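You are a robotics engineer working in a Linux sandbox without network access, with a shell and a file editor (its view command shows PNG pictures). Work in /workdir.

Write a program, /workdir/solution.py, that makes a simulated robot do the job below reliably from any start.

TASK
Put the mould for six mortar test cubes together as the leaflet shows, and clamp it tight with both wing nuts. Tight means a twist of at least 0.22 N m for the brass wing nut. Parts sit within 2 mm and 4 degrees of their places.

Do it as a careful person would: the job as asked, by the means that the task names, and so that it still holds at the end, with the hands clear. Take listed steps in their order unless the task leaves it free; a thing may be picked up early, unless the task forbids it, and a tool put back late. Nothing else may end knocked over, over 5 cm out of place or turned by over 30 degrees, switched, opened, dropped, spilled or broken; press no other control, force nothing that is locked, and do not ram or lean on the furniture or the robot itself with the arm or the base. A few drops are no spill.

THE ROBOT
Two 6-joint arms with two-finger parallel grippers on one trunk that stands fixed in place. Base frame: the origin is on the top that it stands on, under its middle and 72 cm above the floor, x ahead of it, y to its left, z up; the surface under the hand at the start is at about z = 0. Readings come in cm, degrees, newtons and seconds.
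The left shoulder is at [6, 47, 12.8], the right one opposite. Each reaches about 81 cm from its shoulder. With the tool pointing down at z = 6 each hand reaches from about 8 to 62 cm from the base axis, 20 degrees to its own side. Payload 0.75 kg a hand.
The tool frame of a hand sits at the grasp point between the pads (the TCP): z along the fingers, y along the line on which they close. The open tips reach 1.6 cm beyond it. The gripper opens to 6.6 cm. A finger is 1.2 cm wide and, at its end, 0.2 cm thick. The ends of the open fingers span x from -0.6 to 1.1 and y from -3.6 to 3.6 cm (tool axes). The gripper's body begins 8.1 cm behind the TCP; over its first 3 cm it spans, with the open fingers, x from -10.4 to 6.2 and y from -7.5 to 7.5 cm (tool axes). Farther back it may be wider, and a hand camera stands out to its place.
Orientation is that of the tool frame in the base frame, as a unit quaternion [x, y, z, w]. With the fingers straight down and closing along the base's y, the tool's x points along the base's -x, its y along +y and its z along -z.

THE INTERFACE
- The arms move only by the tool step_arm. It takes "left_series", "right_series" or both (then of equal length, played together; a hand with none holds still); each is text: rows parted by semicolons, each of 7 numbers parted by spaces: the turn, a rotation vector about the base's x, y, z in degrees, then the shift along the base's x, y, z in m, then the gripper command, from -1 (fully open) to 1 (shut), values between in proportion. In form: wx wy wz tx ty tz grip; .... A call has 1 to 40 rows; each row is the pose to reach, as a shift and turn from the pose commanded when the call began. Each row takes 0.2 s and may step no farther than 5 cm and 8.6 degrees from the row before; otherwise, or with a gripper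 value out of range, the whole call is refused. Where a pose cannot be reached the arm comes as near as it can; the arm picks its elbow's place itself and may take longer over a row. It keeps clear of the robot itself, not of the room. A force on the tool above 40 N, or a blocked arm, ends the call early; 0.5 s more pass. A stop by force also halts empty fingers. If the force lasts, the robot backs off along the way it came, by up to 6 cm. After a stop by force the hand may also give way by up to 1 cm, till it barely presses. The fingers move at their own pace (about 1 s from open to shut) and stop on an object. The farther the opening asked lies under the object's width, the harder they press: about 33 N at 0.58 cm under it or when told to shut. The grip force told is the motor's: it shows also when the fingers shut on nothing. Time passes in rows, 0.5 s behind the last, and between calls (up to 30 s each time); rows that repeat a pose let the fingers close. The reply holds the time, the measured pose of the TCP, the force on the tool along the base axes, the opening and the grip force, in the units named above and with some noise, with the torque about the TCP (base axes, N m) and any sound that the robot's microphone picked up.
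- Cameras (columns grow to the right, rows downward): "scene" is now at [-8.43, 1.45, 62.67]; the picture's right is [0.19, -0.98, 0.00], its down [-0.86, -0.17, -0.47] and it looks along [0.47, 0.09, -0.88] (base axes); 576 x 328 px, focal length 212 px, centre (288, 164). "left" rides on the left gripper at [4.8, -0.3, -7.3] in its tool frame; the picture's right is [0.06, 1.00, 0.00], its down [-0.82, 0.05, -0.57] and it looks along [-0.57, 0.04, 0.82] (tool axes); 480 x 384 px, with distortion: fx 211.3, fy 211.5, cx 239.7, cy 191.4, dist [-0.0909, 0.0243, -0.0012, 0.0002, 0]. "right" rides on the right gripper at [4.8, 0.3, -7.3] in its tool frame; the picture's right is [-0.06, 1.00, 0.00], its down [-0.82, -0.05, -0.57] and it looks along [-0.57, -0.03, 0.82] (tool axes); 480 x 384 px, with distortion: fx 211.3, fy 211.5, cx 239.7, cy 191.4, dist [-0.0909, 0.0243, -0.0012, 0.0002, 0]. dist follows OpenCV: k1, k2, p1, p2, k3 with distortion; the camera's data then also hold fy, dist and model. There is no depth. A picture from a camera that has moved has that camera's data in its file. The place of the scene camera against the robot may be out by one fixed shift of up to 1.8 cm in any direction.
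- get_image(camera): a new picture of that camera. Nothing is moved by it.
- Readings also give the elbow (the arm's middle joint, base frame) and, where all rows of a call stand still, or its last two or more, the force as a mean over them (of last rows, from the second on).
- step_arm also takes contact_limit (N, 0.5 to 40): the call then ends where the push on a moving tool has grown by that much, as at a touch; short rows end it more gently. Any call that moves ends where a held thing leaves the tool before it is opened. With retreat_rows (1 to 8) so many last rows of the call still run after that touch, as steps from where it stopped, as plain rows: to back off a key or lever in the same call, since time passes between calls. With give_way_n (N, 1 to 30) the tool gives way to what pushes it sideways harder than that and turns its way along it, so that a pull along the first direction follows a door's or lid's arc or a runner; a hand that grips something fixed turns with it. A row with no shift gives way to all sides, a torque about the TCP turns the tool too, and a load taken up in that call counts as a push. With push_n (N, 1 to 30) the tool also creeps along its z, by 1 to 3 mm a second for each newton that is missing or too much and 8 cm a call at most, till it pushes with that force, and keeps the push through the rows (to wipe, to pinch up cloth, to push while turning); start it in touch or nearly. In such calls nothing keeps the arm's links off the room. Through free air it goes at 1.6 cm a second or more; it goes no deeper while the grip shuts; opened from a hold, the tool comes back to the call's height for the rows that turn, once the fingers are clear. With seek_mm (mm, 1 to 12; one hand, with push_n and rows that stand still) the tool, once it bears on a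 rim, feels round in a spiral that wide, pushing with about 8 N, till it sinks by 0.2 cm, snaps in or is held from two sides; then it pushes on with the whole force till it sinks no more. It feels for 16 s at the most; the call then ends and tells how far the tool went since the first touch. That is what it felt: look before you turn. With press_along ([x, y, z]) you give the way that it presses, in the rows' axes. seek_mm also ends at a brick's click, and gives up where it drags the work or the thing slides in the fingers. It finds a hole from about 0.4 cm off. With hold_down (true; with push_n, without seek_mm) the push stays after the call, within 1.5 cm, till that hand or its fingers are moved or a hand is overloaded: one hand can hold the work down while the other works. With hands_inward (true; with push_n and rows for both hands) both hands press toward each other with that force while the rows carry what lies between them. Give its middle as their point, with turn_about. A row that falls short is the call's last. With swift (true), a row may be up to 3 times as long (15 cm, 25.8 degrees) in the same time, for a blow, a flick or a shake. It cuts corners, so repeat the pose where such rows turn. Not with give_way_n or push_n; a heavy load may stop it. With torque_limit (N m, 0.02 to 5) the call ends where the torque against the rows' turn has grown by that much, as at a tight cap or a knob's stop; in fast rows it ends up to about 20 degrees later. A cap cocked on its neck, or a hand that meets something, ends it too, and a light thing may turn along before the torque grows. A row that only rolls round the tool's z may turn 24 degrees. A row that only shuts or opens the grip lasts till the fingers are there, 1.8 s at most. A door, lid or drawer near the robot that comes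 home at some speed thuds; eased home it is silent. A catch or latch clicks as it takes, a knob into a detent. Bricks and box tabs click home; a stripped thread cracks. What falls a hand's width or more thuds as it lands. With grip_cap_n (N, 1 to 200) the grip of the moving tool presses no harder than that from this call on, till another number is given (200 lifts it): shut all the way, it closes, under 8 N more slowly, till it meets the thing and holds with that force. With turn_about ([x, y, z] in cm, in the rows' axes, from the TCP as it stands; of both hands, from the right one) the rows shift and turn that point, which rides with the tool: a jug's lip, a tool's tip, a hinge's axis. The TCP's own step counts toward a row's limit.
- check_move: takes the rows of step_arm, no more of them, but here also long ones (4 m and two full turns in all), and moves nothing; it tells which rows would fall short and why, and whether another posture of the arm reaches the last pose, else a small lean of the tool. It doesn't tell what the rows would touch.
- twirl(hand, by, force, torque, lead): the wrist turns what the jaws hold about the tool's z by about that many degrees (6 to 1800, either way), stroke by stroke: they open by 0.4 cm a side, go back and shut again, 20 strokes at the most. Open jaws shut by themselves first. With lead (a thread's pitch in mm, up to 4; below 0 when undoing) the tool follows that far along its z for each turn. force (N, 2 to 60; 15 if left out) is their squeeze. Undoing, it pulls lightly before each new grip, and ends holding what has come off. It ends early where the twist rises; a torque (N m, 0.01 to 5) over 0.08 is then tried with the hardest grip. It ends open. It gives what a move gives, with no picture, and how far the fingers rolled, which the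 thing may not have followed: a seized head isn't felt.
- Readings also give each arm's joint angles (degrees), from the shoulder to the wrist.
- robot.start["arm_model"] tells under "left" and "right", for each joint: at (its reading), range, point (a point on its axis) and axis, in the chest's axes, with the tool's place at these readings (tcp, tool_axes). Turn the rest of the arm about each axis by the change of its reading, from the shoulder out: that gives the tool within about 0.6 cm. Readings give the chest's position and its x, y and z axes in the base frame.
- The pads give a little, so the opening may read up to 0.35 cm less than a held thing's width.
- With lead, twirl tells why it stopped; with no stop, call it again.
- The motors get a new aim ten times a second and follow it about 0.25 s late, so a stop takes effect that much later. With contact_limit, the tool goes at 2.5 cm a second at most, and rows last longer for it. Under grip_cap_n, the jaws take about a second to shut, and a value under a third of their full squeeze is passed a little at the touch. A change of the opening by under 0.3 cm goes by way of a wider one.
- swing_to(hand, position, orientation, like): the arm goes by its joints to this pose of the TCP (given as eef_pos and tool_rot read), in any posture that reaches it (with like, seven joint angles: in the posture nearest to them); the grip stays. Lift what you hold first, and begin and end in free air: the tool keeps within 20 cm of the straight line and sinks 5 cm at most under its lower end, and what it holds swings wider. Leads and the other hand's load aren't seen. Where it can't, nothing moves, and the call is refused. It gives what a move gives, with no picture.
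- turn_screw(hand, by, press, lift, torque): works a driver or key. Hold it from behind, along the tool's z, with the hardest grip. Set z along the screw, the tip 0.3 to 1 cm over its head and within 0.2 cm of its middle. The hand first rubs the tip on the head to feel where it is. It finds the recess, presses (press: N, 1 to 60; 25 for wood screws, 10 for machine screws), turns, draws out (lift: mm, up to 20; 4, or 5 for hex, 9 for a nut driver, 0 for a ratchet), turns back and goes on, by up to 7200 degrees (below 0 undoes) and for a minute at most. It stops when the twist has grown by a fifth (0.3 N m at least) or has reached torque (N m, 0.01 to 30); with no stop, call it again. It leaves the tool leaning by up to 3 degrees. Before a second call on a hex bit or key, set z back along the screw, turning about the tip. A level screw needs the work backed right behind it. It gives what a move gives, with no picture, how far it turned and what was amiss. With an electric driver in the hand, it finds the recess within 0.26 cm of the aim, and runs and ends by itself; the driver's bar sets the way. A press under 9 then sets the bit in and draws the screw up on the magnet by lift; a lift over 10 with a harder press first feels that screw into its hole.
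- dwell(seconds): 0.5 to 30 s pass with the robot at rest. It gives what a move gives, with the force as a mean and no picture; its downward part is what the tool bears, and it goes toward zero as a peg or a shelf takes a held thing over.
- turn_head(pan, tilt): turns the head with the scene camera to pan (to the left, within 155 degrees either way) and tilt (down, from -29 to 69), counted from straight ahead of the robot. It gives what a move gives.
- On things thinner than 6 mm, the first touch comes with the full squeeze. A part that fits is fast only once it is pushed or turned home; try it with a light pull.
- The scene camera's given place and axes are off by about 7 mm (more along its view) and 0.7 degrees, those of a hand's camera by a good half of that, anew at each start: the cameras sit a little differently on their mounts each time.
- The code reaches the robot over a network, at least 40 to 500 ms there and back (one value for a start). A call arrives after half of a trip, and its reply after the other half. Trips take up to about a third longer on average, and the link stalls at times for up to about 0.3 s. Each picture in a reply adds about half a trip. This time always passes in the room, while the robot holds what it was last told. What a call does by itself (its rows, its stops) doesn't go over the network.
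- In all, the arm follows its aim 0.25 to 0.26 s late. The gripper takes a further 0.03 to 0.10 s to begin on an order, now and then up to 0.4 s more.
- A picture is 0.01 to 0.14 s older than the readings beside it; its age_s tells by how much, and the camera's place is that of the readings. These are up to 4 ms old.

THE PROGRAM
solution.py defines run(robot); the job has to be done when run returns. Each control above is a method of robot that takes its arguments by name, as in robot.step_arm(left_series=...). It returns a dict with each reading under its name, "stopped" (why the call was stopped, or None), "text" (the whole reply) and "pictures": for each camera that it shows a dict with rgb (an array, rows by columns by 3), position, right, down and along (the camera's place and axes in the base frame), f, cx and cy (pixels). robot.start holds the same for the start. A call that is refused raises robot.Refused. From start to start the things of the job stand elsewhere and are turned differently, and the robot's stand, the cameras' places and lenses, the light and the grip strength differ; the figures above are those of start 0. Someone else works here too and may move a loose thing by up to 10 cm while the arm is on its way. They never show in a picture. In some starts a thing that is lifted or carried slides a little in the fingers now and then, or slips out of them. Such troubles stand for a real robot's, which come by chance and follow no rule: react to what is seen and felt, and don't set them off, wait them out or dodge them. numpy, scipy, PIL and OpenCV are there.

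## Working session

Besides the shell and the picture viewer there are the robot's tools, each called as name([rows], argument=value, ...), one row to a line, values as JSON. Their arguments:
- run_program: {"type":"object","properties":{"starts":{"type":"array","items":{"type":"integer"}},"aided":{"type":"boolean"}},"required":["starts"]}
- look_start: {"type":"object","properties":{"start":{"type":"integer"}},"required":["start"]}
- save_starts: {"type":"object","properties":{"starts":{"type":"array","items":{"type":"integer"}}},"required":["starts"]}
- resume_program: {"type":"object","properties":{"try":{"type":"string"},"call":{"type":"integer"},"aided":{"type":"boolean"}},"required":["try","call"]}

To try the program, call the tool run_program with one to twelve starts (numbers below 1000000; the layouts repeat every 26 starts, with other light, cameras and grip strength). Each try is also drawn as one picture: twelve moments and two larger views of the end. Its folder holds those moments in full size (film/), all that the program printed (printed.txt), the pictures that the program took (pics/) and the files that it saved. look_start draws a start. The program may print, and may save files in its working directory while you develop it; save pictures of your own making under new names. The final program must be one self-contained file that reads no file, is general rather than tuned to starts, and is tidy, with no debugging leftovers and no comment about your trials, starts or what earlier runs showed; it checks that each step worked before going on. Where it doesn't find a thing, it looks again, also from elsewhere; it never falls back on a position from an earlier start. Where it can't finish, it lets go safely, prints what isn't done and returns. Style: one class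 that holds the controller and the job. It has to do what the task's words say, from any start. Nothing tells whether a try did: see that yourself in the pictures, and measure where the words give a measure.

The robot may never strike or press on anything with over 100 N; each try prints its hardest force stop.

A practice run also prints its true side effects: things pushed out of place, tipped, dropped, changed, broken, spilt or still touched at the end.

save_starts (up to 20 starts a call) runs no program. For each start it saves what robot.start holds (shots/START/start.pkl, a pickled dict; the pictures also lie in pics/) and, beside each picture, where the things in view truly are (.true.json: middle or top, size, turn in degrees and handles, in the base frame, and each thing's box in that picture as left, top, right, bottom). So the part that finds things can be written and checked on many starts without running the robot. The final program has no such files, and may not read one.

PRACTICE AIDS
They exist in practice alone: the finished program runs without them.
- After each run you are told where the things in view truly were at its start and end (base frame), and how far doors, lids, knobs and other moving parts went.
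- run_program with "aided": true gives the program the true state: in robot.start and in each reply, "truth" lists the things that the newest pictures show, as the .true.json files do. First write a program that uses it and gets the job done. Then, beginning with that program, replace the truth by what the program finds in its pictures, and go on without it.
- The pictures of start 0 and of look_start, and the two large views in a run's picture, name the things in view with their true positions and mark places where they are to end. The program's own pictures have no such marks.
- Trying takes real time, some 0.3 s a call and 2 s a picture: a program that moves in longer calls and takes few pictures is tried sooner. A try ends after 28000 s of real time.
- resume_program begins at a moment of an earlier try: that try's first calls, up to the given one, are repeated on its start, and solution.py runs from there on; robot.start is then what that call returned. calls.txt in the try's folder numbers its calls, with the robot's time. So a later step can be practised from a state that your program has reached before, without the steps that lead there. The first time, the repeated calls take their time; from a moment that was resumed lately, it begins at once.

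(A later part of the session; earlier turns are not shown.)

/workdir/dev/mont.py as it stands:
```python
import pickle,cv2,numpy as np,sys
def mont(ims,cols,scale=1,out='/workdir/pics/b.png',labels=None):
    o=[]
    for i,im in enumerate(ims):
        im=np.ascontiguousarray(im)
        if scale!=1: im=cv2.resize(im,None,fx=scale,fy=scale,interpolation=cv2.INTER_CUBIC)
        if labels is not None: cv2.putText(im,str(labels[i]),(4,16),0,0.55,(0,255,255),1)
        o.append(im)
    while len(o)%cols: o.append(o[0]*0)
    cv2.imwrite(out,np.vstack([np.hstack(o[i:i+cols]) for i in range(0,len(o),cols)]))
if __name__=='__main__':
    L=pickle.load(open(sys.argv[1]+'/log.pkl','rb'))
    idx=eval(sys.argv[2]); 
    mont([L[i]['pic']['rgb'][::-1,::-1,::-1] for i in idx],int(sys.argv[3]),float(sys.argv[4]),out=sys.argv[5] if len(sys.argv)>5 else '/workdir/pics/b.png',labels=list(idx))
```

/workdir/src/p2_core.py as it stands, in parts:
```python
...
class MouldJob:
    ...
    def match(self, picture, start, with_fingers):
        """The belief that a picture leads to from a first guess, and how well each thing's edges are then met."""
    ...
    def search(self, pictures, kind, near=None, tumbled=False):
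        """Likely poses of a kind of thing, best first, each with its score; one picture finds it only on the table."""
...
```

run_program(starts=[1,17,9,13,15,3,12,16], aided=true)

```text
start 1: the program ran to its end; ended at 1982 s after 802 calls; force stops 0; side effects: none; picture: runs/023_start1/film.png
truly, at the start (base frame, cm): mould base middle [20.7, -1.4, 4.1], turned -90.0 degrees; outer mould wall middle [24.0, 27.5, 2.5], turned -90.0 degrees; outer mould wall middle [39.0, 18.4, 2.5], turned -97.0 degrees; middle mould wall middle [27.9, 32.7, 2.5], turned -89.0 degrees; mould partition middle [19.2, -18.7, 2.9], turned -90.0 degrees; mould partition middle [19.2, -22.9, 2.9], turned -90.0 degrees; mould partition middle [19.2, -27.1, 2.9], turned -90.0 degrees; mould partition middle [19.2, -31.3, 2.9], turned -90.0 degrees; mould partition middle [27.8, -18.7, 2.9], turned -90.0 degrees; mould partition middle [27.8, -22.9, 2.9], turned -90.0 degrees; mould partition middle [27.8, -27.1, 2.9], turned -90.0 degrees; mould partition middle [27.8, -31.3, 2.9], turned -90.0 degrees; mould yoke middle [21.1, -36.4, 0.9], turned -94.0 degrees; mould yoke middle [25.2, -47.5, 0.9], turned -101.0 degrees; brass wing nut middle [10.4, 20.7, 1.2], turned -127.0 degrees; brass wing nut middle [4.6, 19.2, 1.2], turned -126.0 degrees
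truly, at the end (base frame, cm): mould base middle [20.7, -1.3, 4.1], turned -90.0 degrees; outer mould wall middle [14.5, -1.3, 3.5], turned -90.0 degrees; outer mould wall middle [26.9, -1.3, 3.5], turned 90.0 degrees; middle mould wall middle [20.7, -1.3, 3.5], turned -90.0 degrees; mould partition middle [23.8, 7.1, 3.5], turned -90.0 degrees; mould partition middle [23.9, 1.5, 3.5], turned -90.0 degrees; mould partition middle [23.9, -4.1, 3.5], turned -90.0 degrees; mould partition middle [23.9, -9.7, 3.5], turned -90.0 degrees; mould partition middle [17.5, 7.1, 3.5], turned -90.0 degrees; mould partition middle [17.6, 1.5, 3.5], turned -90.0 degrees; mould partition middle [17.7, -4.2, 3.5], turned -90.0 degrees; mould partition middle [17.7, -9.8, 3.5], turned -89.0 degrees; mould yoke middle [20.8, -12.2, 6.1], turned -90.0 degrees; mould yoke middle [20.6, 9.5, 6.1], turned 90.0 degrees; brass wing nut middle [20.6, 9.5, 8.1], turned 137.0 degrees; brass wing nut middle [20.8, -12.1, 8.1], turned -38.0 degrees
484 lost nut take
The mould is put together and both wing nuts are tight.
end call 802 t1982 cpu408

start 17: the program ran to its end; ended at 1772 s after 838 calls; force stops 0; side effects: none; picture: runs/023_start17/film.png
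truly, at the start (base frame, cm): mould base middle [25.3, 10.2, 4.1], turned -99.0 degrees; outer mould wall middle [28.9, 38.4, 2.5], turned -87.0 degrees; outer mould wall middle [45.6, 29.6, 2.5], turned -76.0 degrees; middle mould wall middle [37.8, 42.9, 2.5], turned -88.0 degrees; mould partition middle [24.2, -8.7, 2.9], turned -90.0 degrees; mould partition middle [24.2, -12.9, 2.9], turned -90.0 degrees; mould partition middle [24.2, -17.1, 2.9], turned -90.0 degrees; mould partition middle [24.2, -21.3, 2.9], turned -90.0 degrees; mould partition middle [32.8, -8.7, 2.9], turned -90.0 degrees; mould partition middle [32.8, -12.9, 2.9], turned -90.0 degrees; mould partition middle [32.8, -17.1, 2.9], turned -90.0 degrees; mould partition middle [32.8, -21.3, 2.9], turned -90.0 degrees; mould yoke middle [27.8, -27.7, 0.9], turned -92.0 degrees; mould yoke middle [33.4, -37.9, 0.9], turned -74.0 degrees; brass wing nut middle [14.5, 31.1, 1.2], turned -70.0 degrees; brass wing nut middle [8.6, 24.2, 1.2], turned -100.0 degrees
truly, at the end (base frame, cm): mould base middle [25.3, 10.2, 4.1], turned -99.0 degrees; outer mould wall middle [19.2, 11.2, 3.5], turned -99.0 degrees; outer mould wall middle [31.4, 9.2, 3.5], turned 81.0 degrees; middle mould wall middle [25.3, 10.2, 3.5], turned -99.0 degrees; mould partition middle [29.6, 18.0, 3.5], turned -99.0 degrees; mould partition middle [28.8, 12.5, 3.5], turned -99.0 degrees; mould partition middle [27.8, 7.0, 3.5], turned -99.0 degrees; mould partition middle [27.0, 1.4, 3.5], turned -100.0 degrees; mould partition middle [23.6, 19.0, 3.5], turned -100.0 degrees; mould partition middle [22.7, 13.5, 3.5], turned -100.0 degrees; mould partition middle [21.8, 7.9, 3.5], turned -100.0 degrees; mould partition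 middle [20.9, 2.4, 3.5], turned -99.0 degrees; mould yoke middle [23.6, -0.4, 6.1], turned -100.0 degrees; mould yoke middle [27.1, 20.8, 6.1], turned 81.0 degrees; brass wing nut middle [27.0, 20.8, 8.1], turned -48.0 degrees; brass wing nut middle [23.5, -0.5, 8.1], turned 130.0 degrees
109 lost outer wall send
497 lost yoke send
The mould is put together and both wing nuts are tight.
end call 838 t1771 cpu352

start 9: the program ran to its end; ended at 1210 s after 480 calls; force stops 0; side effects: none; picture: runs/023_start9/film.png
truly, at the start (base frame, cm): mould base middle [19.5, -0.4, 4.1], turned -97.0 degrees; outer mould wall middle [22.2, 33.1, 2.5], turned -90.0 degrees; outer mould wall middle [41.6, 23.2, 2.5], turned -114.0 degrees; middle mould wall middle [26.3, 32.3, 2.5], turned -95.0 degrees; mould partition middle [19.2, -18.7, 2.9], turned -90.0 degrees; mould partition middle [19.2, -22.9, 2.9], turned -90.0 degrees; mould partition middle [19.2, -27.1, 2.9], turned -90.0 degrees; mould partition middle [19.2, -31.3, 2.9], turned -90.0 degrees; mould partition middle [27.8, -18.7, 2.9], turned -90.0 degrees; mould partition middle [27.8, -22.9, 2.9], turned -90.0 degrees; mould partition middle [27.8, -27.1, 2.9], turned -90.0 degrees; mould partition middle [27.8, -31.3, 2.9], turned -90.0 degrees; mould yoke middle [29.3, -36.2, 0.9], turned -91.0 degrees; mould yoke middle [21.9, -47.6, 0.9], turned -75.0 degrees; brass wing nut middle [12.2, 17.9, 1.2], turned -73.0 degrees; brass wing nut middle [12.0, 27.5, 1.2], turned -121.0 degrees
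truly, at the end (base frame, cm): mould base middle [19.5, -0.4, 4.1], turned -97.0 degrees; outer mould wall middle [13.4, 0.3, 3.5], turned -97.0 degrees; outer mould wall middle [25.6, -1.2, 3.5], turned 83.0 degrees; middle mould wall middle [19.4, -0.4, 3.5], turned -97.0 degrees; mould partition middle [23.5, 7.6, 3.5], turned -97.0 degrees; mould partition middle [22.8, 2.0, 3.5], turned -97.0 degrees; mould partition middle [22.2, -3.6, 3.5], turned -97.0 degrees; mould partition middle [21.5, -9.1, 3.5], turned -97.0 degrees; mould partition middle [17.4, 8.3, 3.5], turned -97.0 degrees; mould partition middle [16.7, 2.7, 3.5], turned -97.0 degrees; mould partition middle [16.1, -2.8, 3.5], turned -97.0 degrees; mould partition middle [15.4, -8.4, 3.5], turned -97.0 degrees; mould yoke middle [29.3, -36.2, 0.9], turned -91.0 degrees; mould yoke middle [19.0, -10.2, 7.2], turned -88.0 degrees; brass wing nut middle [12.2, 17.9, 1.2], turned -73.0 degrees; brass wing nut middle [12.0, 27.5, 1.2], turned -121.0 degrees
460 lost yoke expect
Stopped, as the right arm was stopped on its way: it fell short. Not done: the yokes, the wing nuts.
end call 480 t1210 cpu518

start 13: the program ran to its end; ended at 1830 s after 791 calls; force stops 0; side effects: none; picture: runs/023_start13/film.png
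truly, at the start (base frame, cm): mould base middle [22.6, 0.2, 4.1], turned -104.0 degrees; outer mould wall middle [22.3, 29.5, 2.5], turned -92.0 degrees; outer mould wall middle [39.1, 21.2, 2.5], turned -103.0 degrees; middle mould wall middle [29.7, 30.3, 2.5], turned -105.0 degrees; mould partition middle [19.2, -18.7, 2.9], turned -90.0 degrees; mould partition middle [19.2, -22.9, 2.9], turned -90.0 degrees; mould partition middle [19.2, -27.1, 2.9], turned -90.0 degrees; mould partition middle [19.2, -31.3, 2.9], turned -90.0 degrees; mould partition middle [27.8, -18.7, 2.9], turned -90.0 degrees; mould partition middle [27.8, -22.9, 2.9], turned -90.0 degrees; mould partition middle [27.8, -27.1, 2.9], turned -90.0 degrees; mould partition middle [27.8, -31.3, 2.9], turned -90.0 degrees; mould yoke middle [30.8, -37.6, 0.9], turned -97.0 degrees; mould yoke middle [26.4, -43.4, 0.9], turned -96.0 degrees; brass wing nut middle [11.2, 19.1, 1.2], turned -93.0 degrees; brass wing nut middle [5.9, 20.6, 1.2], turned -113.0 degrees
truly, at the end (base frame, cm): mould base middle [22.5, 0.2, 4.1], turned -104.0 degrees; outer mould wall middle [16.6, 1.7, 3.5], turned -104.0 degrees; outer mould wall middle [28.5, -1.3, 3.5], turned 76.0 degrees; middle mould wall middle [22.5, 0.2, 3.5], turned -104.0 degrees; mould partition middle [27.6, 7.6, 3.5], turned -104.0 degrees; mould partition middle [26.2, 2.2, 3.5], turned -104.0 degrees; mould partition middle [24.9, -3.3, 3.5], turned -104.0 degrees; mould partition middle [23.5, -8.7, 3.5], turned -104.0 degrees; mould partition middle [21.6, 9.1, 3.5], turned -105.0 degrees; mould partition middle [20.2, 3.7, 3.5], turned -104.0 degrees; mould partition middle [18.8, -1.7, 3.5], turned -104.0 degrees;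 mould partition middle [17.5, -7.2, 3.5], turned -104.0 degrees; mould yoke middle [25.1, 10.7, 6.1], turned 76.0 degrees; mould yoke middle [19.9, -10.3, 6.1], turned -104.0 degrees; brass wing nut middle [25.2, 10.6, 8.1], turned 125.0 degrees; brass wing nut middle [19.9, -10.3, 8.1], turned 120.0 degrees
The mould is put together and both wing nuts are tight.
end call 791 t1830 cpu385

start 15: the program ran to its end; ended at 1666 s after 846 calls; force stops 0; side effects: none; picture: runs/023_start15/film.png
truly, at the start (base frame, cm): mould base middle [26.0, 13.5, 4.1], turned -94.0 degrees; outer mould wall middle [25.3, 47.3, 2.5], turned -90.0 degrees; outer mould wall middle [40.6, 40.9, 2.5], turned -79.0 degrees; middle mould wall middle [32.0, 46.3, 2.5], turned -94.0 degrees; mould partition middle [19.2, -3.7, 2.9], turned -90.0 degrees; mould partition middle [19.2, -7.9, 2.9], turned -90.0 degrees; mould partition middle [19.2, -12.1, 2.9], turned -90.0 degrees; mould partition middle [19.2, -16.3, 2.9], turned -90.0 degrees; mould partition middle [27.8, -3.7, 2.9], turned -90.0 degrees; mould partition middle [27.8, -7.9, 2.9], turned -90.0 degrees; mould partition middle [27.8, -12.1, 2.9], turned -90.0 degrees; mould partition middle [27.8, -16.3, 2.9], turned -90.0 degrees; mould yoke middle [38.3, -23.6, 0.9], turned -93.0 degrees; mould yoke middle [17.5, -30.6, 0.9], turned -52.0 degrees; brass wing nut middle [13.2, 24.2, 1.2], turned -69.0 degrees; brass wing nut middle [3.7, 31.1, 1.2], turned -65.0 degrees
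truly, at the end (base frame, cm): mould base middle [26.0, 13.5, 4.1], turned -94.0 degrees; outer mould wall middle [32.2, 13.1, 3.5], turned 86.0 degrees; outer mould wall middle [19.8, 14.0, 3.5], turned -94.0 degrees; middle mould wall middle [26.0, 13.5, 3.5], turned -94.0 degrees; mould partition middle [29.6, 21.7, 3.5], turned -94.0 degrees; mould partition middle [29.3, 16.1, 3.5], turned -93.0 degrees; mould partition middle [28.9, 10.5, 3.5], turned -93.0 degrees; mould partition middle [28.6, 4.9, 3.5], turned -93.0 degrees; mould partition middle [23.5, 22.1, 3.5], turned -94.0 degrees; mould partition middle [23.1, 16.6, 3.5], turned -95.0 degrees; mould partition middle [22.8, 11.0, 3.5], turned -95.0 degrees; mould partition middle [22.4, 5.3, 3.5], turned -94.0 degrees; mould yoke middle [26.7, 24.3, 6.1], turned 86.0 degrees; mould yoke middle [25.3, 2.7, 6.1], turned -94.0 degrees; brass wing nut middle [13.2, 24.2, 1.2], turned -69.0 degrees; brass wing nut middle [3.7, 31.1, 1.2], turned -65.0 degrees
303 lost partition send
543 lost nut take
586 lost nut take
629 lost nut take
672 lost nut take
716 lost nut take
759 lost nut take
800 lost nut take
842 lost nut take
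Stopped, as the nut goes astray again and again. Not done: the wing nuts.
end call 846 t1666 cpu527

start 3: the program ran to its end; ended at 1944 s after 800 calls; force stops 0; side effects: none; picture: runs/023_start3/film.png
truly, at the start (base frame, cm): mould base middle [26.0, -0.3, 4.1], turned -81.0 degrees; outer mould wall middle [21.9, 30.3, 2.5], turned -92.0 degrees; outer mould wall middle [37.4, 28.4, 2.5], turned -88.0 degrees; middle mould wall middle [31.0, 33.8, 2.5], turned -107.0 degrees; mould partition middle [19.2, -18.7, 2.9], turned -90.0 degrees; mould partition middle [19.2, -22.9, 2.9], turned -90.0 degrees; mould partition middle [19.2, -27.1, 2.9], turned -90.0 degrees; mould partition middle [19.2, -31.3, 2.9], turned -90.0 degrees; mould partition middle [27.8, -18.7, 2.9], turned -90.0 degrees; mould partition middle [27.8, -22.9, 2.9], turned -90.0 degrees; mould partition middle [27.8, -27.1, 2.9], turned -90.0 degrees; mould partition middle [27.8, -31.3, 2.9], turned -90.0 degrees; mould yoke middle [20.7, -38.1, 0.9], turned -94.0 degrees; mould yoke middle [37.5, -44.0, 0.9], turned -80.0 degrees; brass wing nut middle [10.4, 8.6, 1.2], turned -56.0 degrees; brass wing nut middle [6.7, 20.5, 1.2], turned -82.0 degrees
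truly, at the end (base frame, cm): mould base middle [26.0, -0.3, 4.1], turned -81.0 degrees; outer mould wall middle [19.8, -1.3, 3.5], turned -81.0 degrees; outer mould wall middle [32.2, 0.7, 3.5], turned 99.0 degrees; middle mould wall middle [26.0, -0.3, 3.5], turned -80.0 degrees; mould partition middle [27.8, 8.5, 3.5], turned -81.0 degrees; mould partition middle [28.7, 3.0, 3.5], turned -81.0 degrees; mould partition middle [29.6, -2.6, 3.5], turned -81.0 degrees; mould partition middle [30.5, -8.1, 3.5], turned -81.0 degrees; mould partition middle [21.5, 7.5, 3.5], turned -81.0 degrees; mould partition middle [22.5, 1.9, 3.5], turned -81.0 degrees; mould partition middle [23.4, -3.6, 3.5], turned -81.0 degrees; mould partition middle [24.2, -9.2, 3.6], turned -82.0 degrees; mould yoke middle [27.7, -11.0, 6.1], turned -81.0 degrees; mould yoke middle [24.2, 10.4, 6.1], turned 99.0 degrees; brass wing nut middle [27.8, -10.9, 8.1], turned -40.0 degrees; brass wing nut middle [24.3, 10.4, 8.1], turned 149.0 degrees
The mould is put together and both wing nuts are tight.
end call 800 t1944 cpu387

start 12: the program ran to its end; ended at 1894 s after 831 calls; force stops 0; side effects: none; picture: runs/023_start12/film.png
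truly, at the start (base frame, cm): mould base middle [25.2, -0.4, 4.1], turned -86.0 degrees; outer mould wall middle [12.9, 22.5, 2.5], turned -87.0 degrees; outer mould wall middle [26.8, 29.7, 2.5], turned -93.0 degrees; middle mould wall middle [35.8, 24.9, 2.5], turned -82.0 degrees; mould partition middle [19.2, -18.7, 2.9], turned -90.0 degrees; mould partition middle [19.2, -22.9, 2.9], turned -90.0 degrees; mould partition middle [19.2, -27.1, 2.9], turned -90.0 degrees; mould partition middle [19.2, -31.3, 2.9], turned -90.0 degrees; mould partition middle [27.8, -18.7, 2.9], turned -90.0 degrees; mould partition middle [27.8, -22.9, 2.9], turned -90.0 degrees; mould partition middle [27.8, -27.1, 2.9], turned -90.0 degrees; mould partition middle [27.8, -31.3, 2.9], turned -90.0 degrees; mould yoke middle [33.6, -37.3, 0.9], turned -85.0 degrees; mould yoke middle [31.7, -47.1, 0.9], turned -67.0 degrees; brass wing nut middle [9.1, 8.6, 1.2], turned -94.0 degrees; brass wing nut middle [20.9, 21.3, 1.2], turned -60.0 degrees
truly, at the end (base frame, cm): mould base middle [25.2, -0.4, 4.1], turned -86.0 degrees; outer mould wall middle [19.0, -0.8, 3.5], turned -86.0 degrees; outer mould wall middle [31.4, -0.1, 3.5], turned 94.0 degrees; middle mould wall middle [25.2, -0.4, 3.5], turned -86.0 degrees; mould partition middle [27.7, 8.1, 3.5], turned -87.0 degrees; mould partition middle [28.1, 2.5, 3.5], turned -87.0 degrees; mould partition middle [28.5, -3.0, 3.5], turned -86.0 degrees; mould partition middle [28.9, -8.6, 3.5], turned -86.0 degrees; mould partition middle [21.5, 7.7, 3.5], turned -87.0 degrees; mould partition middle [21.9, 2.1, 3.5], turned -86.0 degrees; mould partition middle [22.4, -3.4, 3.5], turned -86.0 degrees; mould partition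 middle [22.7, -9.0, 3.5], turned -86.0 degrees; mould yoke middle [25.9, -11.2, 6.1], turned -86.0 degrees; mould yoke middle [24.4, 10.4, 6.1], turned 94.0 degrees; brass wing nut middle [25.9, -11.2, 8.1], turned 146.0 degrees; brass wing nut middle [24.5, 10.3, 8.1], turned -42.0 degrees
458 lost yoke send
The mould is put together and both wing nuts are tight.
end call 831 t1894 cpu384

start 16: the program ran to its end; ended at 1134 s after 507 calls; force stops 0; side effects: none; picture: runs/023_start16/film.png
truly, at the start (base frame, cm): mould base middle [22.5, 6.0, 4.1], turned -87.0 degrees; outer mould wall middle [23.5, 38.5, 2.5], turned -98.0 degrees; outer mould wall middle [39.9, 24.9, 2.5], turned -92.0 degrees; middle mould wall middle [33.9, 34.0, 2.5], turned -104.0 degrees; mould partition middle [19.2, -13.7, 2.9], turned -90.0 degrees; mould partition middle [19.2, -17.9, 2.9], turned -90.0 degrees; mould partition middle [19.2, -22.1, 2.9], turned -90.0 degrees; mould partition middle [19.2, -26.3, 2.9], turned -90.0 degrees; mould partition middle [27.8, -13.7, 2.9], turned -90.0 degrees; mould partition middle [27.8, -17.9, 2.9], turned -90.0 degrees; mould partition middle [27.8, -22.1, 2.9], turned -90.0 degrees; mould partition middle [27.8, -26.3, 2.9], turned -90.0 degrees; mould yoke middle [21.9, -32.1, 0.9], turned -98.0 degrees; mould yoke middle [36.0, -39.1, 0.9], turned -90.0 degrees; brass wing nut middle [9.5, 25.4, 1.2], turned -113.0 degrees; brass wing nut middle [16.2, 25.9, 1.2], turned -121.0 degrees
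truly, at the end (base frame, cm): mould base middle [22.5, 6.0, 4.1], turned -87.0 degrees; outer mould wall middle [28.7, 6.3, 3.5], turned 93.0 degrees; outer mould wall middle [16.3, 5.7, 3.5], turned -87.0 degrees; middle mould wall middle [22.5, 6.0, 3.5], turned -88.0 degrees; mould partition middle [25.3, 14.5, 3.5], turned -88.0 degrees; mould partition middle [25.5, 8.9, 3.5], turned -88.0 degrees; mould partition middle [25.7, 3.3, 3.5], turned -88.0 degrees; mould partition middle [26.0, -2.3, 3.5], turned -88.0 degrees; mould partition middle [19.0, 14.3, 3.5], turned -88.0 degrees; mould partition middle [19.3, 8.7, 3.5], turned -87.0 degrees; mould partition middle [19.5, 3.1, 3.5], turned -88.0 degrees; mould partition middle [19.8, -2.5, 3.5], turned -88.0 degrees; mould yoke middle [23.1, -4.8, 6.1], turned -88.0 degrees; mould yoke middle [22.1, 16.7, 6.1], turned 92.0 degrees; brass wing nut middle [4.8, 32.6, 1.2], turned -111.0 degrees; brass wing nut middle [16.2, 25.9, 1.2], turned -121.0 degrees
486 lost nut take
Stopped, as the left arm was stopped on its way: it fell short. Not done: the wing nuts.
end call 507 t1134 cpu301
```

```bash
cd /workdir; cp -r src dev/src_v3; cat dev/lg.sh dev/show.py; dev/lg.sh 023_start9 436 480 230
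```

```text
#!/bin/bash
# lg.sh RUN FROM TO : compact log
awk -v a=$2 -v b=$3 '$1+0>=a && $1+0<=b' /workdir/runs/$1/log.txt | sed -E 's/ dq \[[^]]*\]//; s/ [0-9.]+s jump \[[^]]*\]//; s/ +/ /g; s/\[ /[/g; s/([ [-])0\./\1./g' | cut -c1-${4:-210}
"""show.py RUN 'n1,n2' cols scale [crop x0,y0,x1,y1 in the upright 2x overlay]"""
import sys,cv2,numpy as np; sys.path.insert(0,'/workdir/dev')
from mont import mont
r=sys.argv[1]; ns=[int(x) for x in sys.argv[2].split(',')]
ims=[cv2.imread(f'/workdir/runs/{r}/ov/{n:04d}.jpg') for n in ns]
ims=[np.pad(i,((0,max(0,768-i.shape[0])),(0,0),(0,0)))[:,(i.shape[1]-960)//2:][:,:960] for i in ims]
if len(sys.argv)>5: x0,y0,x1,y1=eval(sys.argv[5]); ims=[i[y0:y1,x0:x1] for i in ims]
mont(ims,int(sys.argv[3]),float(sys.argv[4]),labels=ns)
436 t1062 mv r 7 at [18.71 -11.11 10.43] err [-.42 .08 .26 .10 .42 .91] F [1.80 -5.80 7.70] 
437 t1065 mv r 7 at [19.02 -11.22 9.84] err [-.11 -.03 .02 -.09 .56 .14] F [10.50 1.50 9.80] 
438 t1066 mv r 2 at [19.17 -11.24 9.53] err [.04 -.05 -.04 -.16 .14 -.07] F [11.90 2.60 8.70] 
438 t1066 offset [.04 -.05 2.46 -.17 .13 -.07]
439 t1069 mv r 10 P at [19.24 -11.27 9.26] err [.12 -.07 .99 .40 .51 -.35] F [15.60 -2.00 20.90] 
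440 t1069 see r pa6:65/12 pa7:80/21 pa8:62/47 mi10:74/14 ou11:69/149 yo13:13/127 r-held [-.40 -.01 -.01 .51 -69.01 .28] NOTMET
441 t1069 see r pa6:76/12 pa7:81/21 pa8:60/47 mi10:77/15 ou11:71/149 yo13:13/127 r-held [-.40 -.01 -.01 .51 -69.01 .28] NOTMET
441 t1069 lowered 1.20 [.13 -.00 2.14 .50 .80 -.78]
441 t1069 BLOCKED
442 t1086 mv r 6 at [18.58 -11.05 10.25] err [-.66 .07 -.52 -.44 -.39 .95] F [1.60 3.00 -11.00] 
443 t1086 see r pa2:0/15 pa8:79/26 ou11:69/133 yo13:13/127 r-held [-.40 -.01 -.01 .51 -69.01 .28] NOTMET
444 t1086 see r pa2:7/24 pa8:74/18 ou11:71/133 yo13:13/127 r-held [-.40 -.01 -.01 .51 -69.01 .28] NOTMET
445 t1086 see l pl0:72/109 pa5:88/27 pa7:90/12 pa8:81/28 pa9:88/78 mi10:83/145 ou11:83/130 ou12:85/154 yo13:30/65 r-held [-.40 -.01 -.01 .51 -69.01 .28] 
446 t1109 mv r 7 at [18.79 -11.03 10.00] err [-.46 .11 -.17 -.63 .30 .77] F [-12.30 -12.10 1.20] 
447 t1111 mv r 6 at [18.98 -11.12 9.95] err [-.27 .03 .13 -.12 .56 .29] F [.60 3.10 4.60] 
448 t1113 mv r 6 at [19.03 -11.11 9.92] err [-.23 .04 .35 .24 .57 .29] F [-11.70 -10.50 9.20] 
449 t1116 mv r 6 at [19.09 -11.07 9.93] err [-.17 .08 .45 .33 .56 .15] F [-13.20 -13.30 10.20] 
450 t1118 mv r 6 at [19.53 -11.20 9.01] err [.27 -.05 -.46 -.25 -.65 -.32] F [3.20 3.20 3.90] 
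450 t1118 offset [.30 -.02 1.93 -.19 -.67 -.33]
451 t1120 mv r 8 P at [19.44 -11.10 8.86] err [.18 .05 .59 .71 -.08 -.31] F [2.60 -.60 13.50] 
452 t1120 see r pa2:90/12 pa6:79/14 pa7:80/26 pa8:71/47 mi10:88/17 ou11:67/153 yo13:11/103 r-held [-.40 -.01 -.01 .51 -69.01 .28] NOTMET
453 t1120 see r pa2:90/13 pa6:69/12 pa7:81/24 pa8:71/47 mi10:86/16 ou11:64/150 yo13:21/127 r-held [-.40 -.01 -.01 .51 -69.01 .28] NOTMET
453 t1120 lowered 1.20 [.03 .19 1.71 .77 .40 -.67]
454 t1147 mv r 11 P at [19.24 -10.95 8.80] err [.06 .13 1.52 1.47 .48 -.18] F [-8.30 -14.10 24.00] 
455 t1147 see r pa2:85/15 pa6:29/12 pa7:72/22 pa8:71/45 ou11:64/146 yo13:21/127 r-held [-.40 -.01 -.01 .51 -69.01 .28] NOTMET
456 t1147 see r pl0:23/28 pa7:80/25 pa8:71/47 ou11:65/146 yo13:20/127 r-held [-.40 -.01 -.01 .51 -69.01 .28] NOTMET
456 t1147 lowered .20 [-.05 .37 1.67 1.74 .58 -.31]
458 t1172 mv r 8 at [19.46 -10.92 10.59] err [.08 -.01 -.14 .07 -.69 -.26] F [-1.90 -2.00 -7.50] 
460 t1172 choose yoke [-59]
460 t1172 chose 1.0s pl0:65/182 pa2:59/57 pa5:88/27 pa6:43/37 pa7:90/21 pa8:76/41 pa9:85/96 mi10:70/170 ou11:68/274 ou12:83/165 yo13:18/221 yo14:62/18
460 t1172 choose yoke [-59 -60 -52 -63 -67 -64 -63]
460 t1172 chose 6.5s pl0:75/163 pa2:60/57 pa5:88/27 pa6:43/37 pa7:90/21 pa8:75/41 pa9:85/96 mi10:71/166 ou11:67/278 ou12:78/172 yo13:23/234 yo14:64/18
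460 t1172 LOST yoke 13 [18.11 -10.97 5.90] ['fit_yokes' 'mount_all' 'mount' 'see_home' 'expect'] None
462 t1188 mv l 30 at [24.82 21.99 34.29] err [-.18 -.01 .29 -.15 -.29 .01] F [9.60 -13.40 12.30] 
463 t1191 TEXT ['right hand out of reach, approached as far as the arm can: row 13 (row 13: joint 5 at its end (1 is at the shoulder); short by 1.8 cm and .0 degrees)']
464 t1192 mv r 35 at [23.00 -16.99 27.95] err [-2.36 5.05 -6.43 -6.01 66.23 -23.89] F [1.30 1.80 -.90] it fell short
465 t1193 TEXT ['right hand out of reach, approached as far as the arm can: row 2 (row 2: joint 5 at its end (1 is at the shoulder); short by .5 cm and .0 degrees)']
466 t1194 mv r 8 at [22.91 -17.25 28.68] err [-.11 1.67 -4.28 .74 -.72 -.25] F [5.90 3.80 1.20] it fell short
467 t1195 TEXT ['right hand out of reach, approached as far as the arm can: row 2 (row 2: joint 5 at its end (1 is at the shoulder); short by 1.6 cm and .0 degrees)']
468 t1196 mv r 23 at [22.92 -17.54 29.28] err [-2.43 4.51 -5.11 -4.05 65.33 -24.03] F [4.30 2.80 1.30] it fell short
469 t1197 TEXT ['right hand out of reach, approached as far as the arm can: row 2 (row 2: joint 5 at its end (1 is at the shoulder); short by .7 cm and .0 degrees)']
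470 t1198 mv r 8 at [22.83 -17.74 29.83] err [-.12 1.73 -4.47 .58 -.52 -.03] F [2.90 3.20 .40] it fell short
471 t1201 mv l 10 at [23.01 28.02 22.23] err [.01 .02 .23 -.12 -.18 .02] F [7.50 -10.40 5.80] 
473 t1204 TEXT ['right hand out of reach, approached as far as the arm can: row 1 (row 1: joint 5 at its end (1 is at the shoulder); short by 1.9 cm and 1.0 degrees)']
474 t1204 mv r 28 at [23.17 -18.03 29.78] err [-.12 10.12 7.39 -22.74 62.06 -56.03] F [2.90 3.60 -.20] it fell short
475 t1206 TEXT ['right hand out of reach, approached as far as the arm can: row 2 (row 2: joint 5 at its end (1 is at the shoulder); short by .7 cm and .0 degrees)']
476 t1206 mv r 8 at [23.06 -18.25 30.35] err [-.14 1.71 -4.44 .77 -.75 -.13] F [2.90 2.60 -.70] it fell short
477 t1207 TEXT ['right hand out of reach, approached as far as the arm can: row 1 (row 1: joint 5 at its end (1 is at the shoulder); short by 1.6 cm and 1.0 degrees)']
478 t1208 mv r 28 at [23.34 -18.46 30.32] err [.06 9.69 7.94 -21.14 61.92 -56.08] F [-1.70 -1.40 -3.10] it fell short
479 t1209 TEXT ['right hand out of reach, approached as far as the arm can: row 2 (row 2: joint 5 at its end (1 is at the shoulder); short by .8 cm and .0 degrees)']
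480 t1210 mv r 8 at [23.24 -18.67 30.87] err [-.13 1.71 -4.46 .68 -.80 -.11] F [2.70 1.00 -.80] it fell short
```

```bash
cd /workdir; dev/lg.sh 023_start9 405 436 200 | grep -v " mv " ; grep " plan yoke" runs/023_start9/log.txt; ns=$(grep " see r" runs/023_start9/log.txt | awk '$1>=412 && $1<=441{print $1}' | tr '\n' ',' | sed 's/,$//'); echo $ns; python3 dev/show.py 023_start9 $ns 4 0.42
```

```text
405 t918 see r pl0:85/66 pa3:62/25 pa4:63/32 pa6:79/46 pa7:63/93 pa8:60/50 mi10:77/166 ou11:58/188 yo13:72/137 r-held [-.16 -.05 .56 .64 -46.65 .23] 
407 t939 see l pl0:69/107 pa5:86/26 pa7:90/12 pa8:80/28 pa9:85/77 mi10:84/146 ou11:89/133 ou12:86/154 yo13:22/64 yo14:89/19 r-held [-.16 -.05 .56 .64 -46.65 .23] 
409 t943 see r pa6:72/32 pa7:68/29 pa8:53/58 mi10:77/99 ou11:53/171 yo13:16/149 r-held [-.16 -.05 .56 .64 -46.65 .23] NOTMET
410 t943 see r pl0:68/12 pa6:76/28 pa7:72/28 pa8:53/55 mi10:78/83 ou11:54/177 yo13:53/118 r-held [-.16 -.05 .56 .64 -46.65 .23] NOTMET
411 t943 see l pl0:70/105 pa5:81/26 pa7:90/12 pa8:80/28 pa9:88/78 mi10:83/147 ou11:43/128 ou12:85/158 yo13:26/85 r-held [-.16 -.05 .56 .64 -46.65 .23] 
416 t972 offset [.70 -.02 2.34 .22 -.24 -1.04]
418 t975 see r pl0:50/34 pa4:83/14 pa6:74/34 pa7:67/34 pa8:61/60 mi10:78/110 ou11:49/186 yo13:61/124 r-held [-.16 -.05 .56 .64 -46.65 .23] NOTMET
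419 t975 see r pl0:50/17 pa4:84/13 pa6:82/34 pa7:64/40 pa8:59/61 mi10:77/108 ou11:46/186 yo13:71/125 r-held [-.40 -.01 -.01 .51 -69.01 .28] 
419 t975 lowered 1.20 [1.44 .12 2.18 .63 -22.74 -1.11]
419 t975 BLOCKED
421 t997 see r pa2:0/24 ou11:72/130 yo13:7/126 r-held [-.40 -.01 -.01 .51 -69.01 .28] NOTMET
422 t997 see r pa2:0/24 ou11:74/126 yo13:7/126 r-held [-.40 -.01 -.01 .51 -69.01 .28] NOTMET
423 t997 see l pl0:71/106 pa5:83/27 pa7:90/12 pa8:80/28 pa9:89/79 mi10:82/146 ou11:43/130 ou12:85/158 yo13:24/69 r-held [-.40 -.01 -.01 .51 -69.01 .28] 
428 t1022 offset [.20 .02 2.40 .15 -.30 -.34]
430 t1025 see r pa2:0/15 pa6:78/13 pa7:77/26 pa8:57/49 mi10:78/20 ou11:70/152 yo13:13/127 r-held [-.40 -.01 -.01 .51 -69.01 .28] NOTMET
431 t1025 see r pa2:0/15 pa6:75/14 pa7:78/26 pa8:60/49 mi10:84/17 ou11:62/152 yo13:13/127 r-held [-.40 -.01 -.01 .51 -69.01 .28] NOTMET
431 t1025 lowered 1.20 [.26 .02 1.88 .90 .18 -.55]
431 t1025 BLOCKED
433 t1044 see r pa2:0/13 pa8:66/25 ou11:75/135 yo13:11/127 r-held [-.40 -.01 -.01 .51 -69.01 .28] NOTMET
434 t1044 see r pa2:0/17 pa8:66/19 ou11:73/131 yo13:22/127 r-held [-.40 -.01 -.01 .51 -69.01 .28] NOTMET
435 t1044 see l pl0:71/109 pa5:85/27 pa7:90/12 pa8:77/28 pa9:88/80 mi10:81/147 ou11:44/130 ou12:86/156 yo13:27/65 r-held [-.40 -.01 -.01 .51 -69.01 .28] 
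389 t886 plan yoke right 0.01 2.40 0.00 right 0.01 2.40 0.00 True [ 18.11 -10.93   5.20]
418,419,421,422,430,431,433,434,440,441
```

View /workdir/pics/b.png

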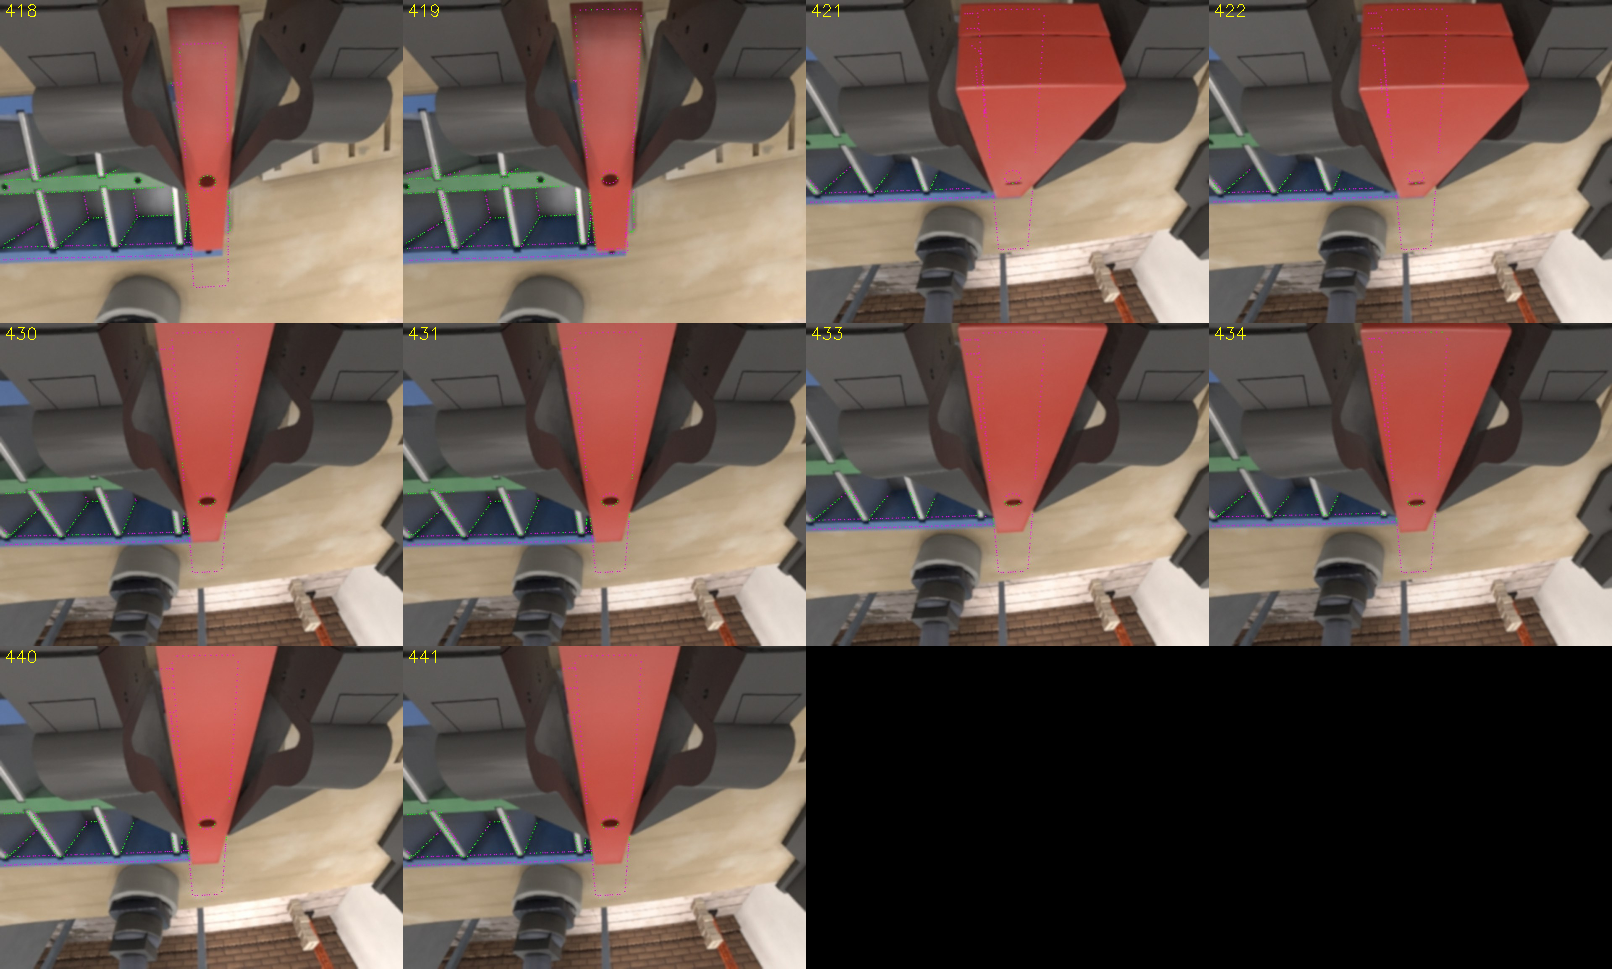

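```bash
cd /workdir; dev/lg.sh 023_start9 389 420 200 | sed -E 's/(pl|pa|mi|ou)[0-9]+:[0-9]+\/[0-9]+ //g'; python3 dev/show.py 023_start9 397,400,402,404,405,407,409,410 4 0.42
```

```text
389 t886 CHECKPOINT partitions
389 t886 plan yoke right .01 2.40 .00 right .01 2.40 .00 True [18.11 -10.93 5.20]
391 t898 mv r 48 at [22.32 -47.49 7.48] err [.14 -.02 .25 .08 -.80 -.14] F [.50 -.90 8.10] 
392 t898 see r yo13:89/125 yo14:86/65 
394 t902 mv r 7 at [22.28 -47.33 4.20] err [.09 .10 -.01 -.14 .01 -.05] F [.20 1.30 7.70] 
395 t902 see r yo13:89/132 yo14:88/14 
396 t905 mv r 7 at [22.29 -47.43 2.57] err [.08 .00 .04 .18 -.18 -.00] F [1.40 .80 8.00] 
397 t905 see r yo13:89/133 
398 t907 mv r 2 at [22.28 -47.44 2.48] err [.07 -.01 .04 .20 -.25 -.01] F [1.90 .50 8.00] 
399 t908 grip yoke 2.36 [.08 .02 .03 .12 .30 -.01]
400 t908 see r yo13:89/114 r-held [-.08 .01 -.05 -.04 -.17 -.10] 
401 t911 mv r 7 at [22.17 -47.53 4.76] err [-.05 -.11 .14 -.24 -1.10 .02] F [1.60 -4.20 -18.80] 
402 t911 see r yo13:89/118 yo14:87/16 r-held [-.08 .01 -.05 .01 -5.65 -.02] 
403 t918 mv r 25 at [18.48 -11.13 10.41] err [-.04 -.16 -.79 -1.30 .25 -.01] F [1.80 2.50 3.70] 
404 t918 see r yo13:17/120 r-held [-.08 .01 -.05 .01 -5.65 -.02] NOTMET
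405 t918 see r yo13:72/137 r-held [-.16 -.05 .56 .64 -46.65 .23] 
406 t939 mv l 11 at [16.22 9.09 12.21] err [.03 .09 -.79 .93 .57 .18] F [-3.00 12.50 -2.40] 
407 t939 see l yo13:22/64 yo14:89/19 r-held [-.16 -.05 .56 .64 -46.65 .23] 
408 t943 mv r 11 at [19.91 -11.36 10.68] err [.42 -.27 -.64 -.83 -.78 .04] F [-8.20 -13.40 -4.70] 
409 t943 see r yo13:16/149 r-held [-.16 -.05 .56 .64 -46.65 .23] NOTMET
410 t943 see r yo13:53/118 r-held [-.16 -.05 .56 .64 -46.65 .23] NOTMET
411 t943 see l yo13:26/85 r-held [-.16 -.05 .56 .64 -46.65 .23] 
412 t963 mv r 6 at [19.73 -11.06 10.98] err [.24 .04 .25 .25 -.50 -.01] F [12.50 10.40 -4.30] 
413 t965 mv r 7 at [19.86 -11.10 10.79] err [.36 -.01 .41 .37 -.03 -.46] F [12.30 .50 12.50] 
414 t968 mv r 7 at [20.07 -11.19 10.31] err [.57 -.10 .18 .44 .13 -.91] F [14.70 -1.20 10.90] 
415 t970 mv r 7 at [20.18 -11.21 9.98] err [.68 -.12 -.05 .15 -.26 -1.13] F [20.10 3.70 10.90] 
416 t972 mv r 7 at [20.17 -11.22 9.98] err [.67 -.13 -.05 .20 -.26 -1.04] F [23.90 4.00 4.20] 
416 t972 offset [.70 -.02 2.34 .22 -.24 -1.04]
417 t975 mv r 10 P at [20.02 -11.19 9.79] err [.53 -.09 .96 .78 -.41 -.57] F [27.60 -1.80 24.60] 
418 t975 see r yo13:61/124 r-held [-.16 -.05 .56 .64 -46.65 .23] NOTMET
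419 t975 see r yo13:71/125 r-held [-.40 -.01 -.01 .51 -69.01 .28] 
419 t975 lowered 1.20 [1.44 .12 2.18 .63 -22.74 -1.11]
419 t975 BLOCKED
420 t997 mv r 8 at [18.60 -10.93 10.77] err [-.59 .16 .00 -.07 .57 .64] F [.30 -11.60 6.30] 
```

View /workdir/pics/b.png

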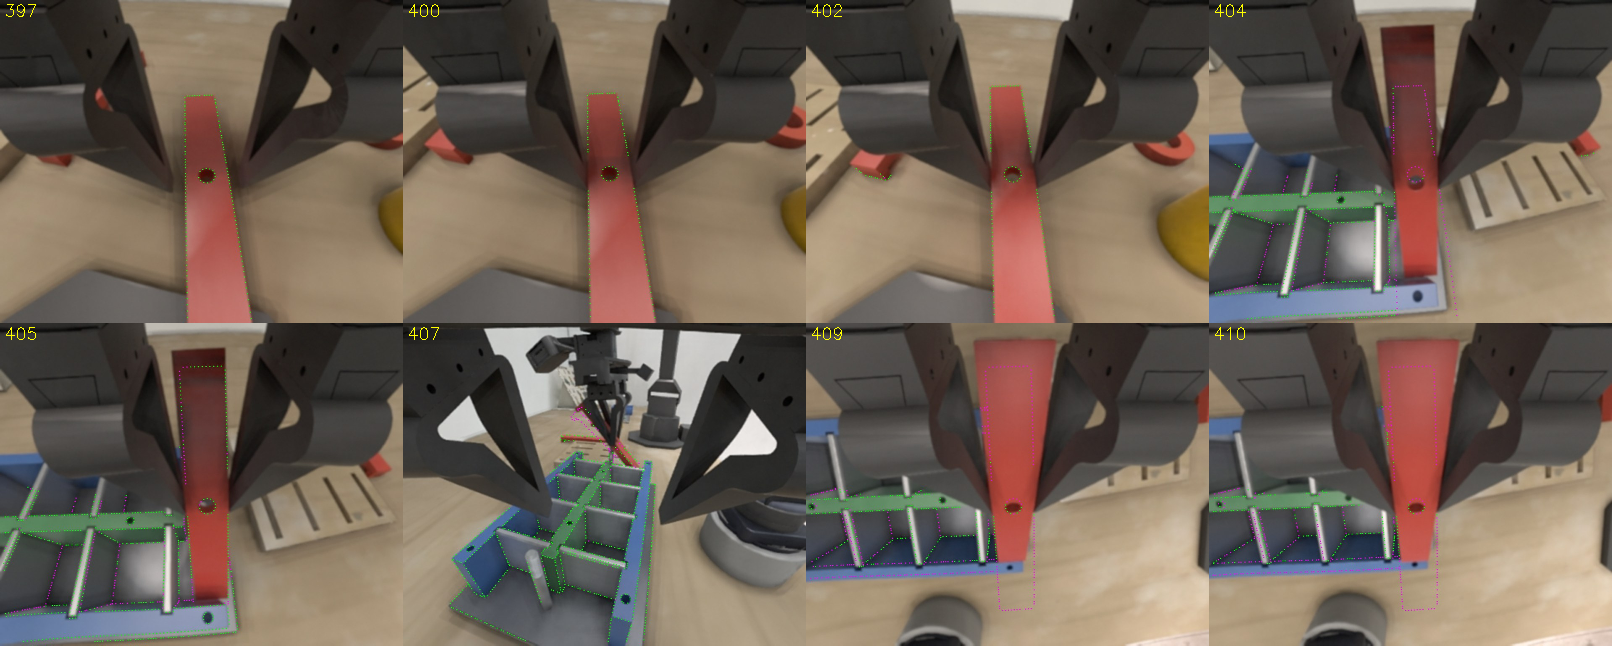

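```bash
cd /workdir; cat > dev/slides.py <<'E'
import re,glob,sys,numpy as np
for f in sorted(sum((glob.glob(f'/workdir/runs/{p}_start*/log.txt') for p in sys.argv[1:]),[])):
    seq=None;out=[];n=0
    def flush():
        if seq and len(seq[2])>1:
            a=np.array(seq[2]); d=a-a[0]
            if np.abs(d[:3,[0,2]]).max()>.15 or np.abs(d[:3,4]).max()>2.5 or seq[3]: out.append(f"{seq[0]} {seq[1][:5]}"+''.join(' (%.1f,%.1f,%.0f)'%(x[0],x[2],x[4]) for x in d[1:4])+seq[3])
    for l in open(f):
        m=re.match(r'(\d+) t\d+ grip ([a-z ]+?) \d',l)
        if m: flush(); seq=[m.group(1),m.group(2),[],'']; n+=1
        m=re.search(r'[lr]-held \[([^\]]*)\]',l)
        if m and seq and 'NOTMET' not in l: seq[2].append([float(x) for x in m.group(1).split()])
        if 'left the tool' in l and seq: seq[3]=' DROP'
    flush(); print(f.split('/')[-2],n,' | '.join(out))
E
python3 dev/slides.py 016 017 018 021 023
```

```text
016_start0 8 202 parti (0.0,0.0,4) (0.0,0.0,4) (0.0,-0.0,-0)
016_start11 14 174 parti (0.0,0.0,4) (-0.0,0.1,3) (-0.0,0.1,1) | 298 parti (0.0,0.0,1) (0.0,0.2,2) (-0.0,0.1,1)
016_start4 14 190 parti (0.0,0.1,2) (0.0,0.1,3) (-0.0,0.0,1) | 338 parti (0.0,0.1,3) (0.1,0.0,4) (0.0,0.0,-0) | 497 yoke (0.0,0.0,-0) DROP
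016_start5 2 64 outer (0.0,-0.0,0) DROP
017_start11 1 492 nut (0.0,-0.0,-0) (-0.0,0.1,-1) (-0.1,0.1,0) DROP
018_start11 1 
021_start1 0 
021_start10 7 216 parti (0.0,0.0,3) (0.0,0.0,2) (0.0,-0.0,-0)
021_start12 10 32 middl (0.0,0.0,-0) (0.0,0.2,0) (0.0,0.5,-0) | 102 outer (0.0,-0.0,-0) (-0.1,0.2,-0) (0.0,0.4,0) | 335 parti (0.1,0.0,3) DROP
021_start13 3 
021_start15 14 
021_start16 1 36 middl (-0.0,0.0,-0) DROP
021_start17 0 
021_start2 17 
021_start3 11 32 middl (0.0,0.0,-0) (-0.0,0.2,2) (0.1,0.5,1) | 303 parti (0.0,0.1,3) (0.1,0.0,3) (-0.0,-0.1,-3)
021_start6 16 317 parti (-0.0,0.1,1) (0.0,0.2,1) (-0.1,0.1,-0)
021_start7 17 200 parti (0.0,0.0,4) (0.0,0.0,3) (0.0,0.0,0) | 366 parti (-0.1,0.0,-3) (-0.1,0.0,-4) (0.0,-0.0,-7) | 487 nut (0.0,0.0,-0) (0.0,0.2,1)
021_start9 3 
023_start1 17 169 parti (0.2,0.5,1) (0.1,1.2,-0) (0.1,1.2,0) | 457 yoke (0.0,-0.0,-0) (0.1,0.2,0) (0.1,0.2,-0) | 509 nut (0.0,-0.0,-0) (0.0,0.3,-0) (-0.0,0.3,0)
023_start12 18 72 outer (0.0,0.0,-0) (0.0,0.3,0) (0.0,0.4,0) | 229 parti (-0.0,0.1,1) (0.1,0.2,-0) (0.1,0.2,-0) | 359 parti (-0.0,0.0,0) (0.2,0.6,0) (0.2,0.6,0)
023_start13 17 39 middl (-0.0,0.0,-0) (0.0,0.2,0) (0.0,0.2,0) | 227 parti (0.1,-0.0,4) (0.0,-0.0,-0) (0.0,-0.0,-0) | 258 parti (0.0,-0.1,-1) (0.0,0.3,-1) (0.0,0.3,-1) | 330 parti (-0.0,0.0,0) (0.0,0.4,-0) (0.0,0.4,-0) | 493 nut (0.0,-0.0,0) (0.0,0.4,0) (-0.0,0.4,1)
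023_start15 23 167 parti (0.2,0.3,1) (0.6,0.7,-2) (0.6,0.7,-1) | 458 yoke (0.0,0.0,-0) (0.0,0.2,0)
023_start16 14 432 yoke (0.0,-0.0,0) (0.0,0.2,0)
023_start17 17 99 outer (0.0,-0.0,0) (0.0,-0.0,0) (0.0,-0.0,0) DROP | 338 parti (-0.1,0.1,4) (-0.0,0.0,-1) (-0.0,0.0,-1) | 429 parti (0.0,-0.0,-3) (0.1,0.3,1) (0.1,0.3,1)
023_start3 16 431 yoke (0.0,0.0,-4) (-0.0,-0.0,-11) (0.0,-0.1,-11)
023_start9 12 196 parti (0.1,0.0,5) (-0.0,0.1,-1) (-0.0,0.1,-1) | 226 parti (0.0,-0.0,0) (0.1,-0.1,-4) (0.1,-0.1,-4) | 287 parti (-0.1,0.0,-3) (-0.0,-0.0,-4) (-0.0,-0.0,-4) | 350 parti (-0.1,0.1,5) (-0.0,0.1,-0) (-0.0,0.0,-0) | 399 yoke (0.0,0.0,-5) (-0.1,0.6,-46) (-0.1,0.6,-46)
```

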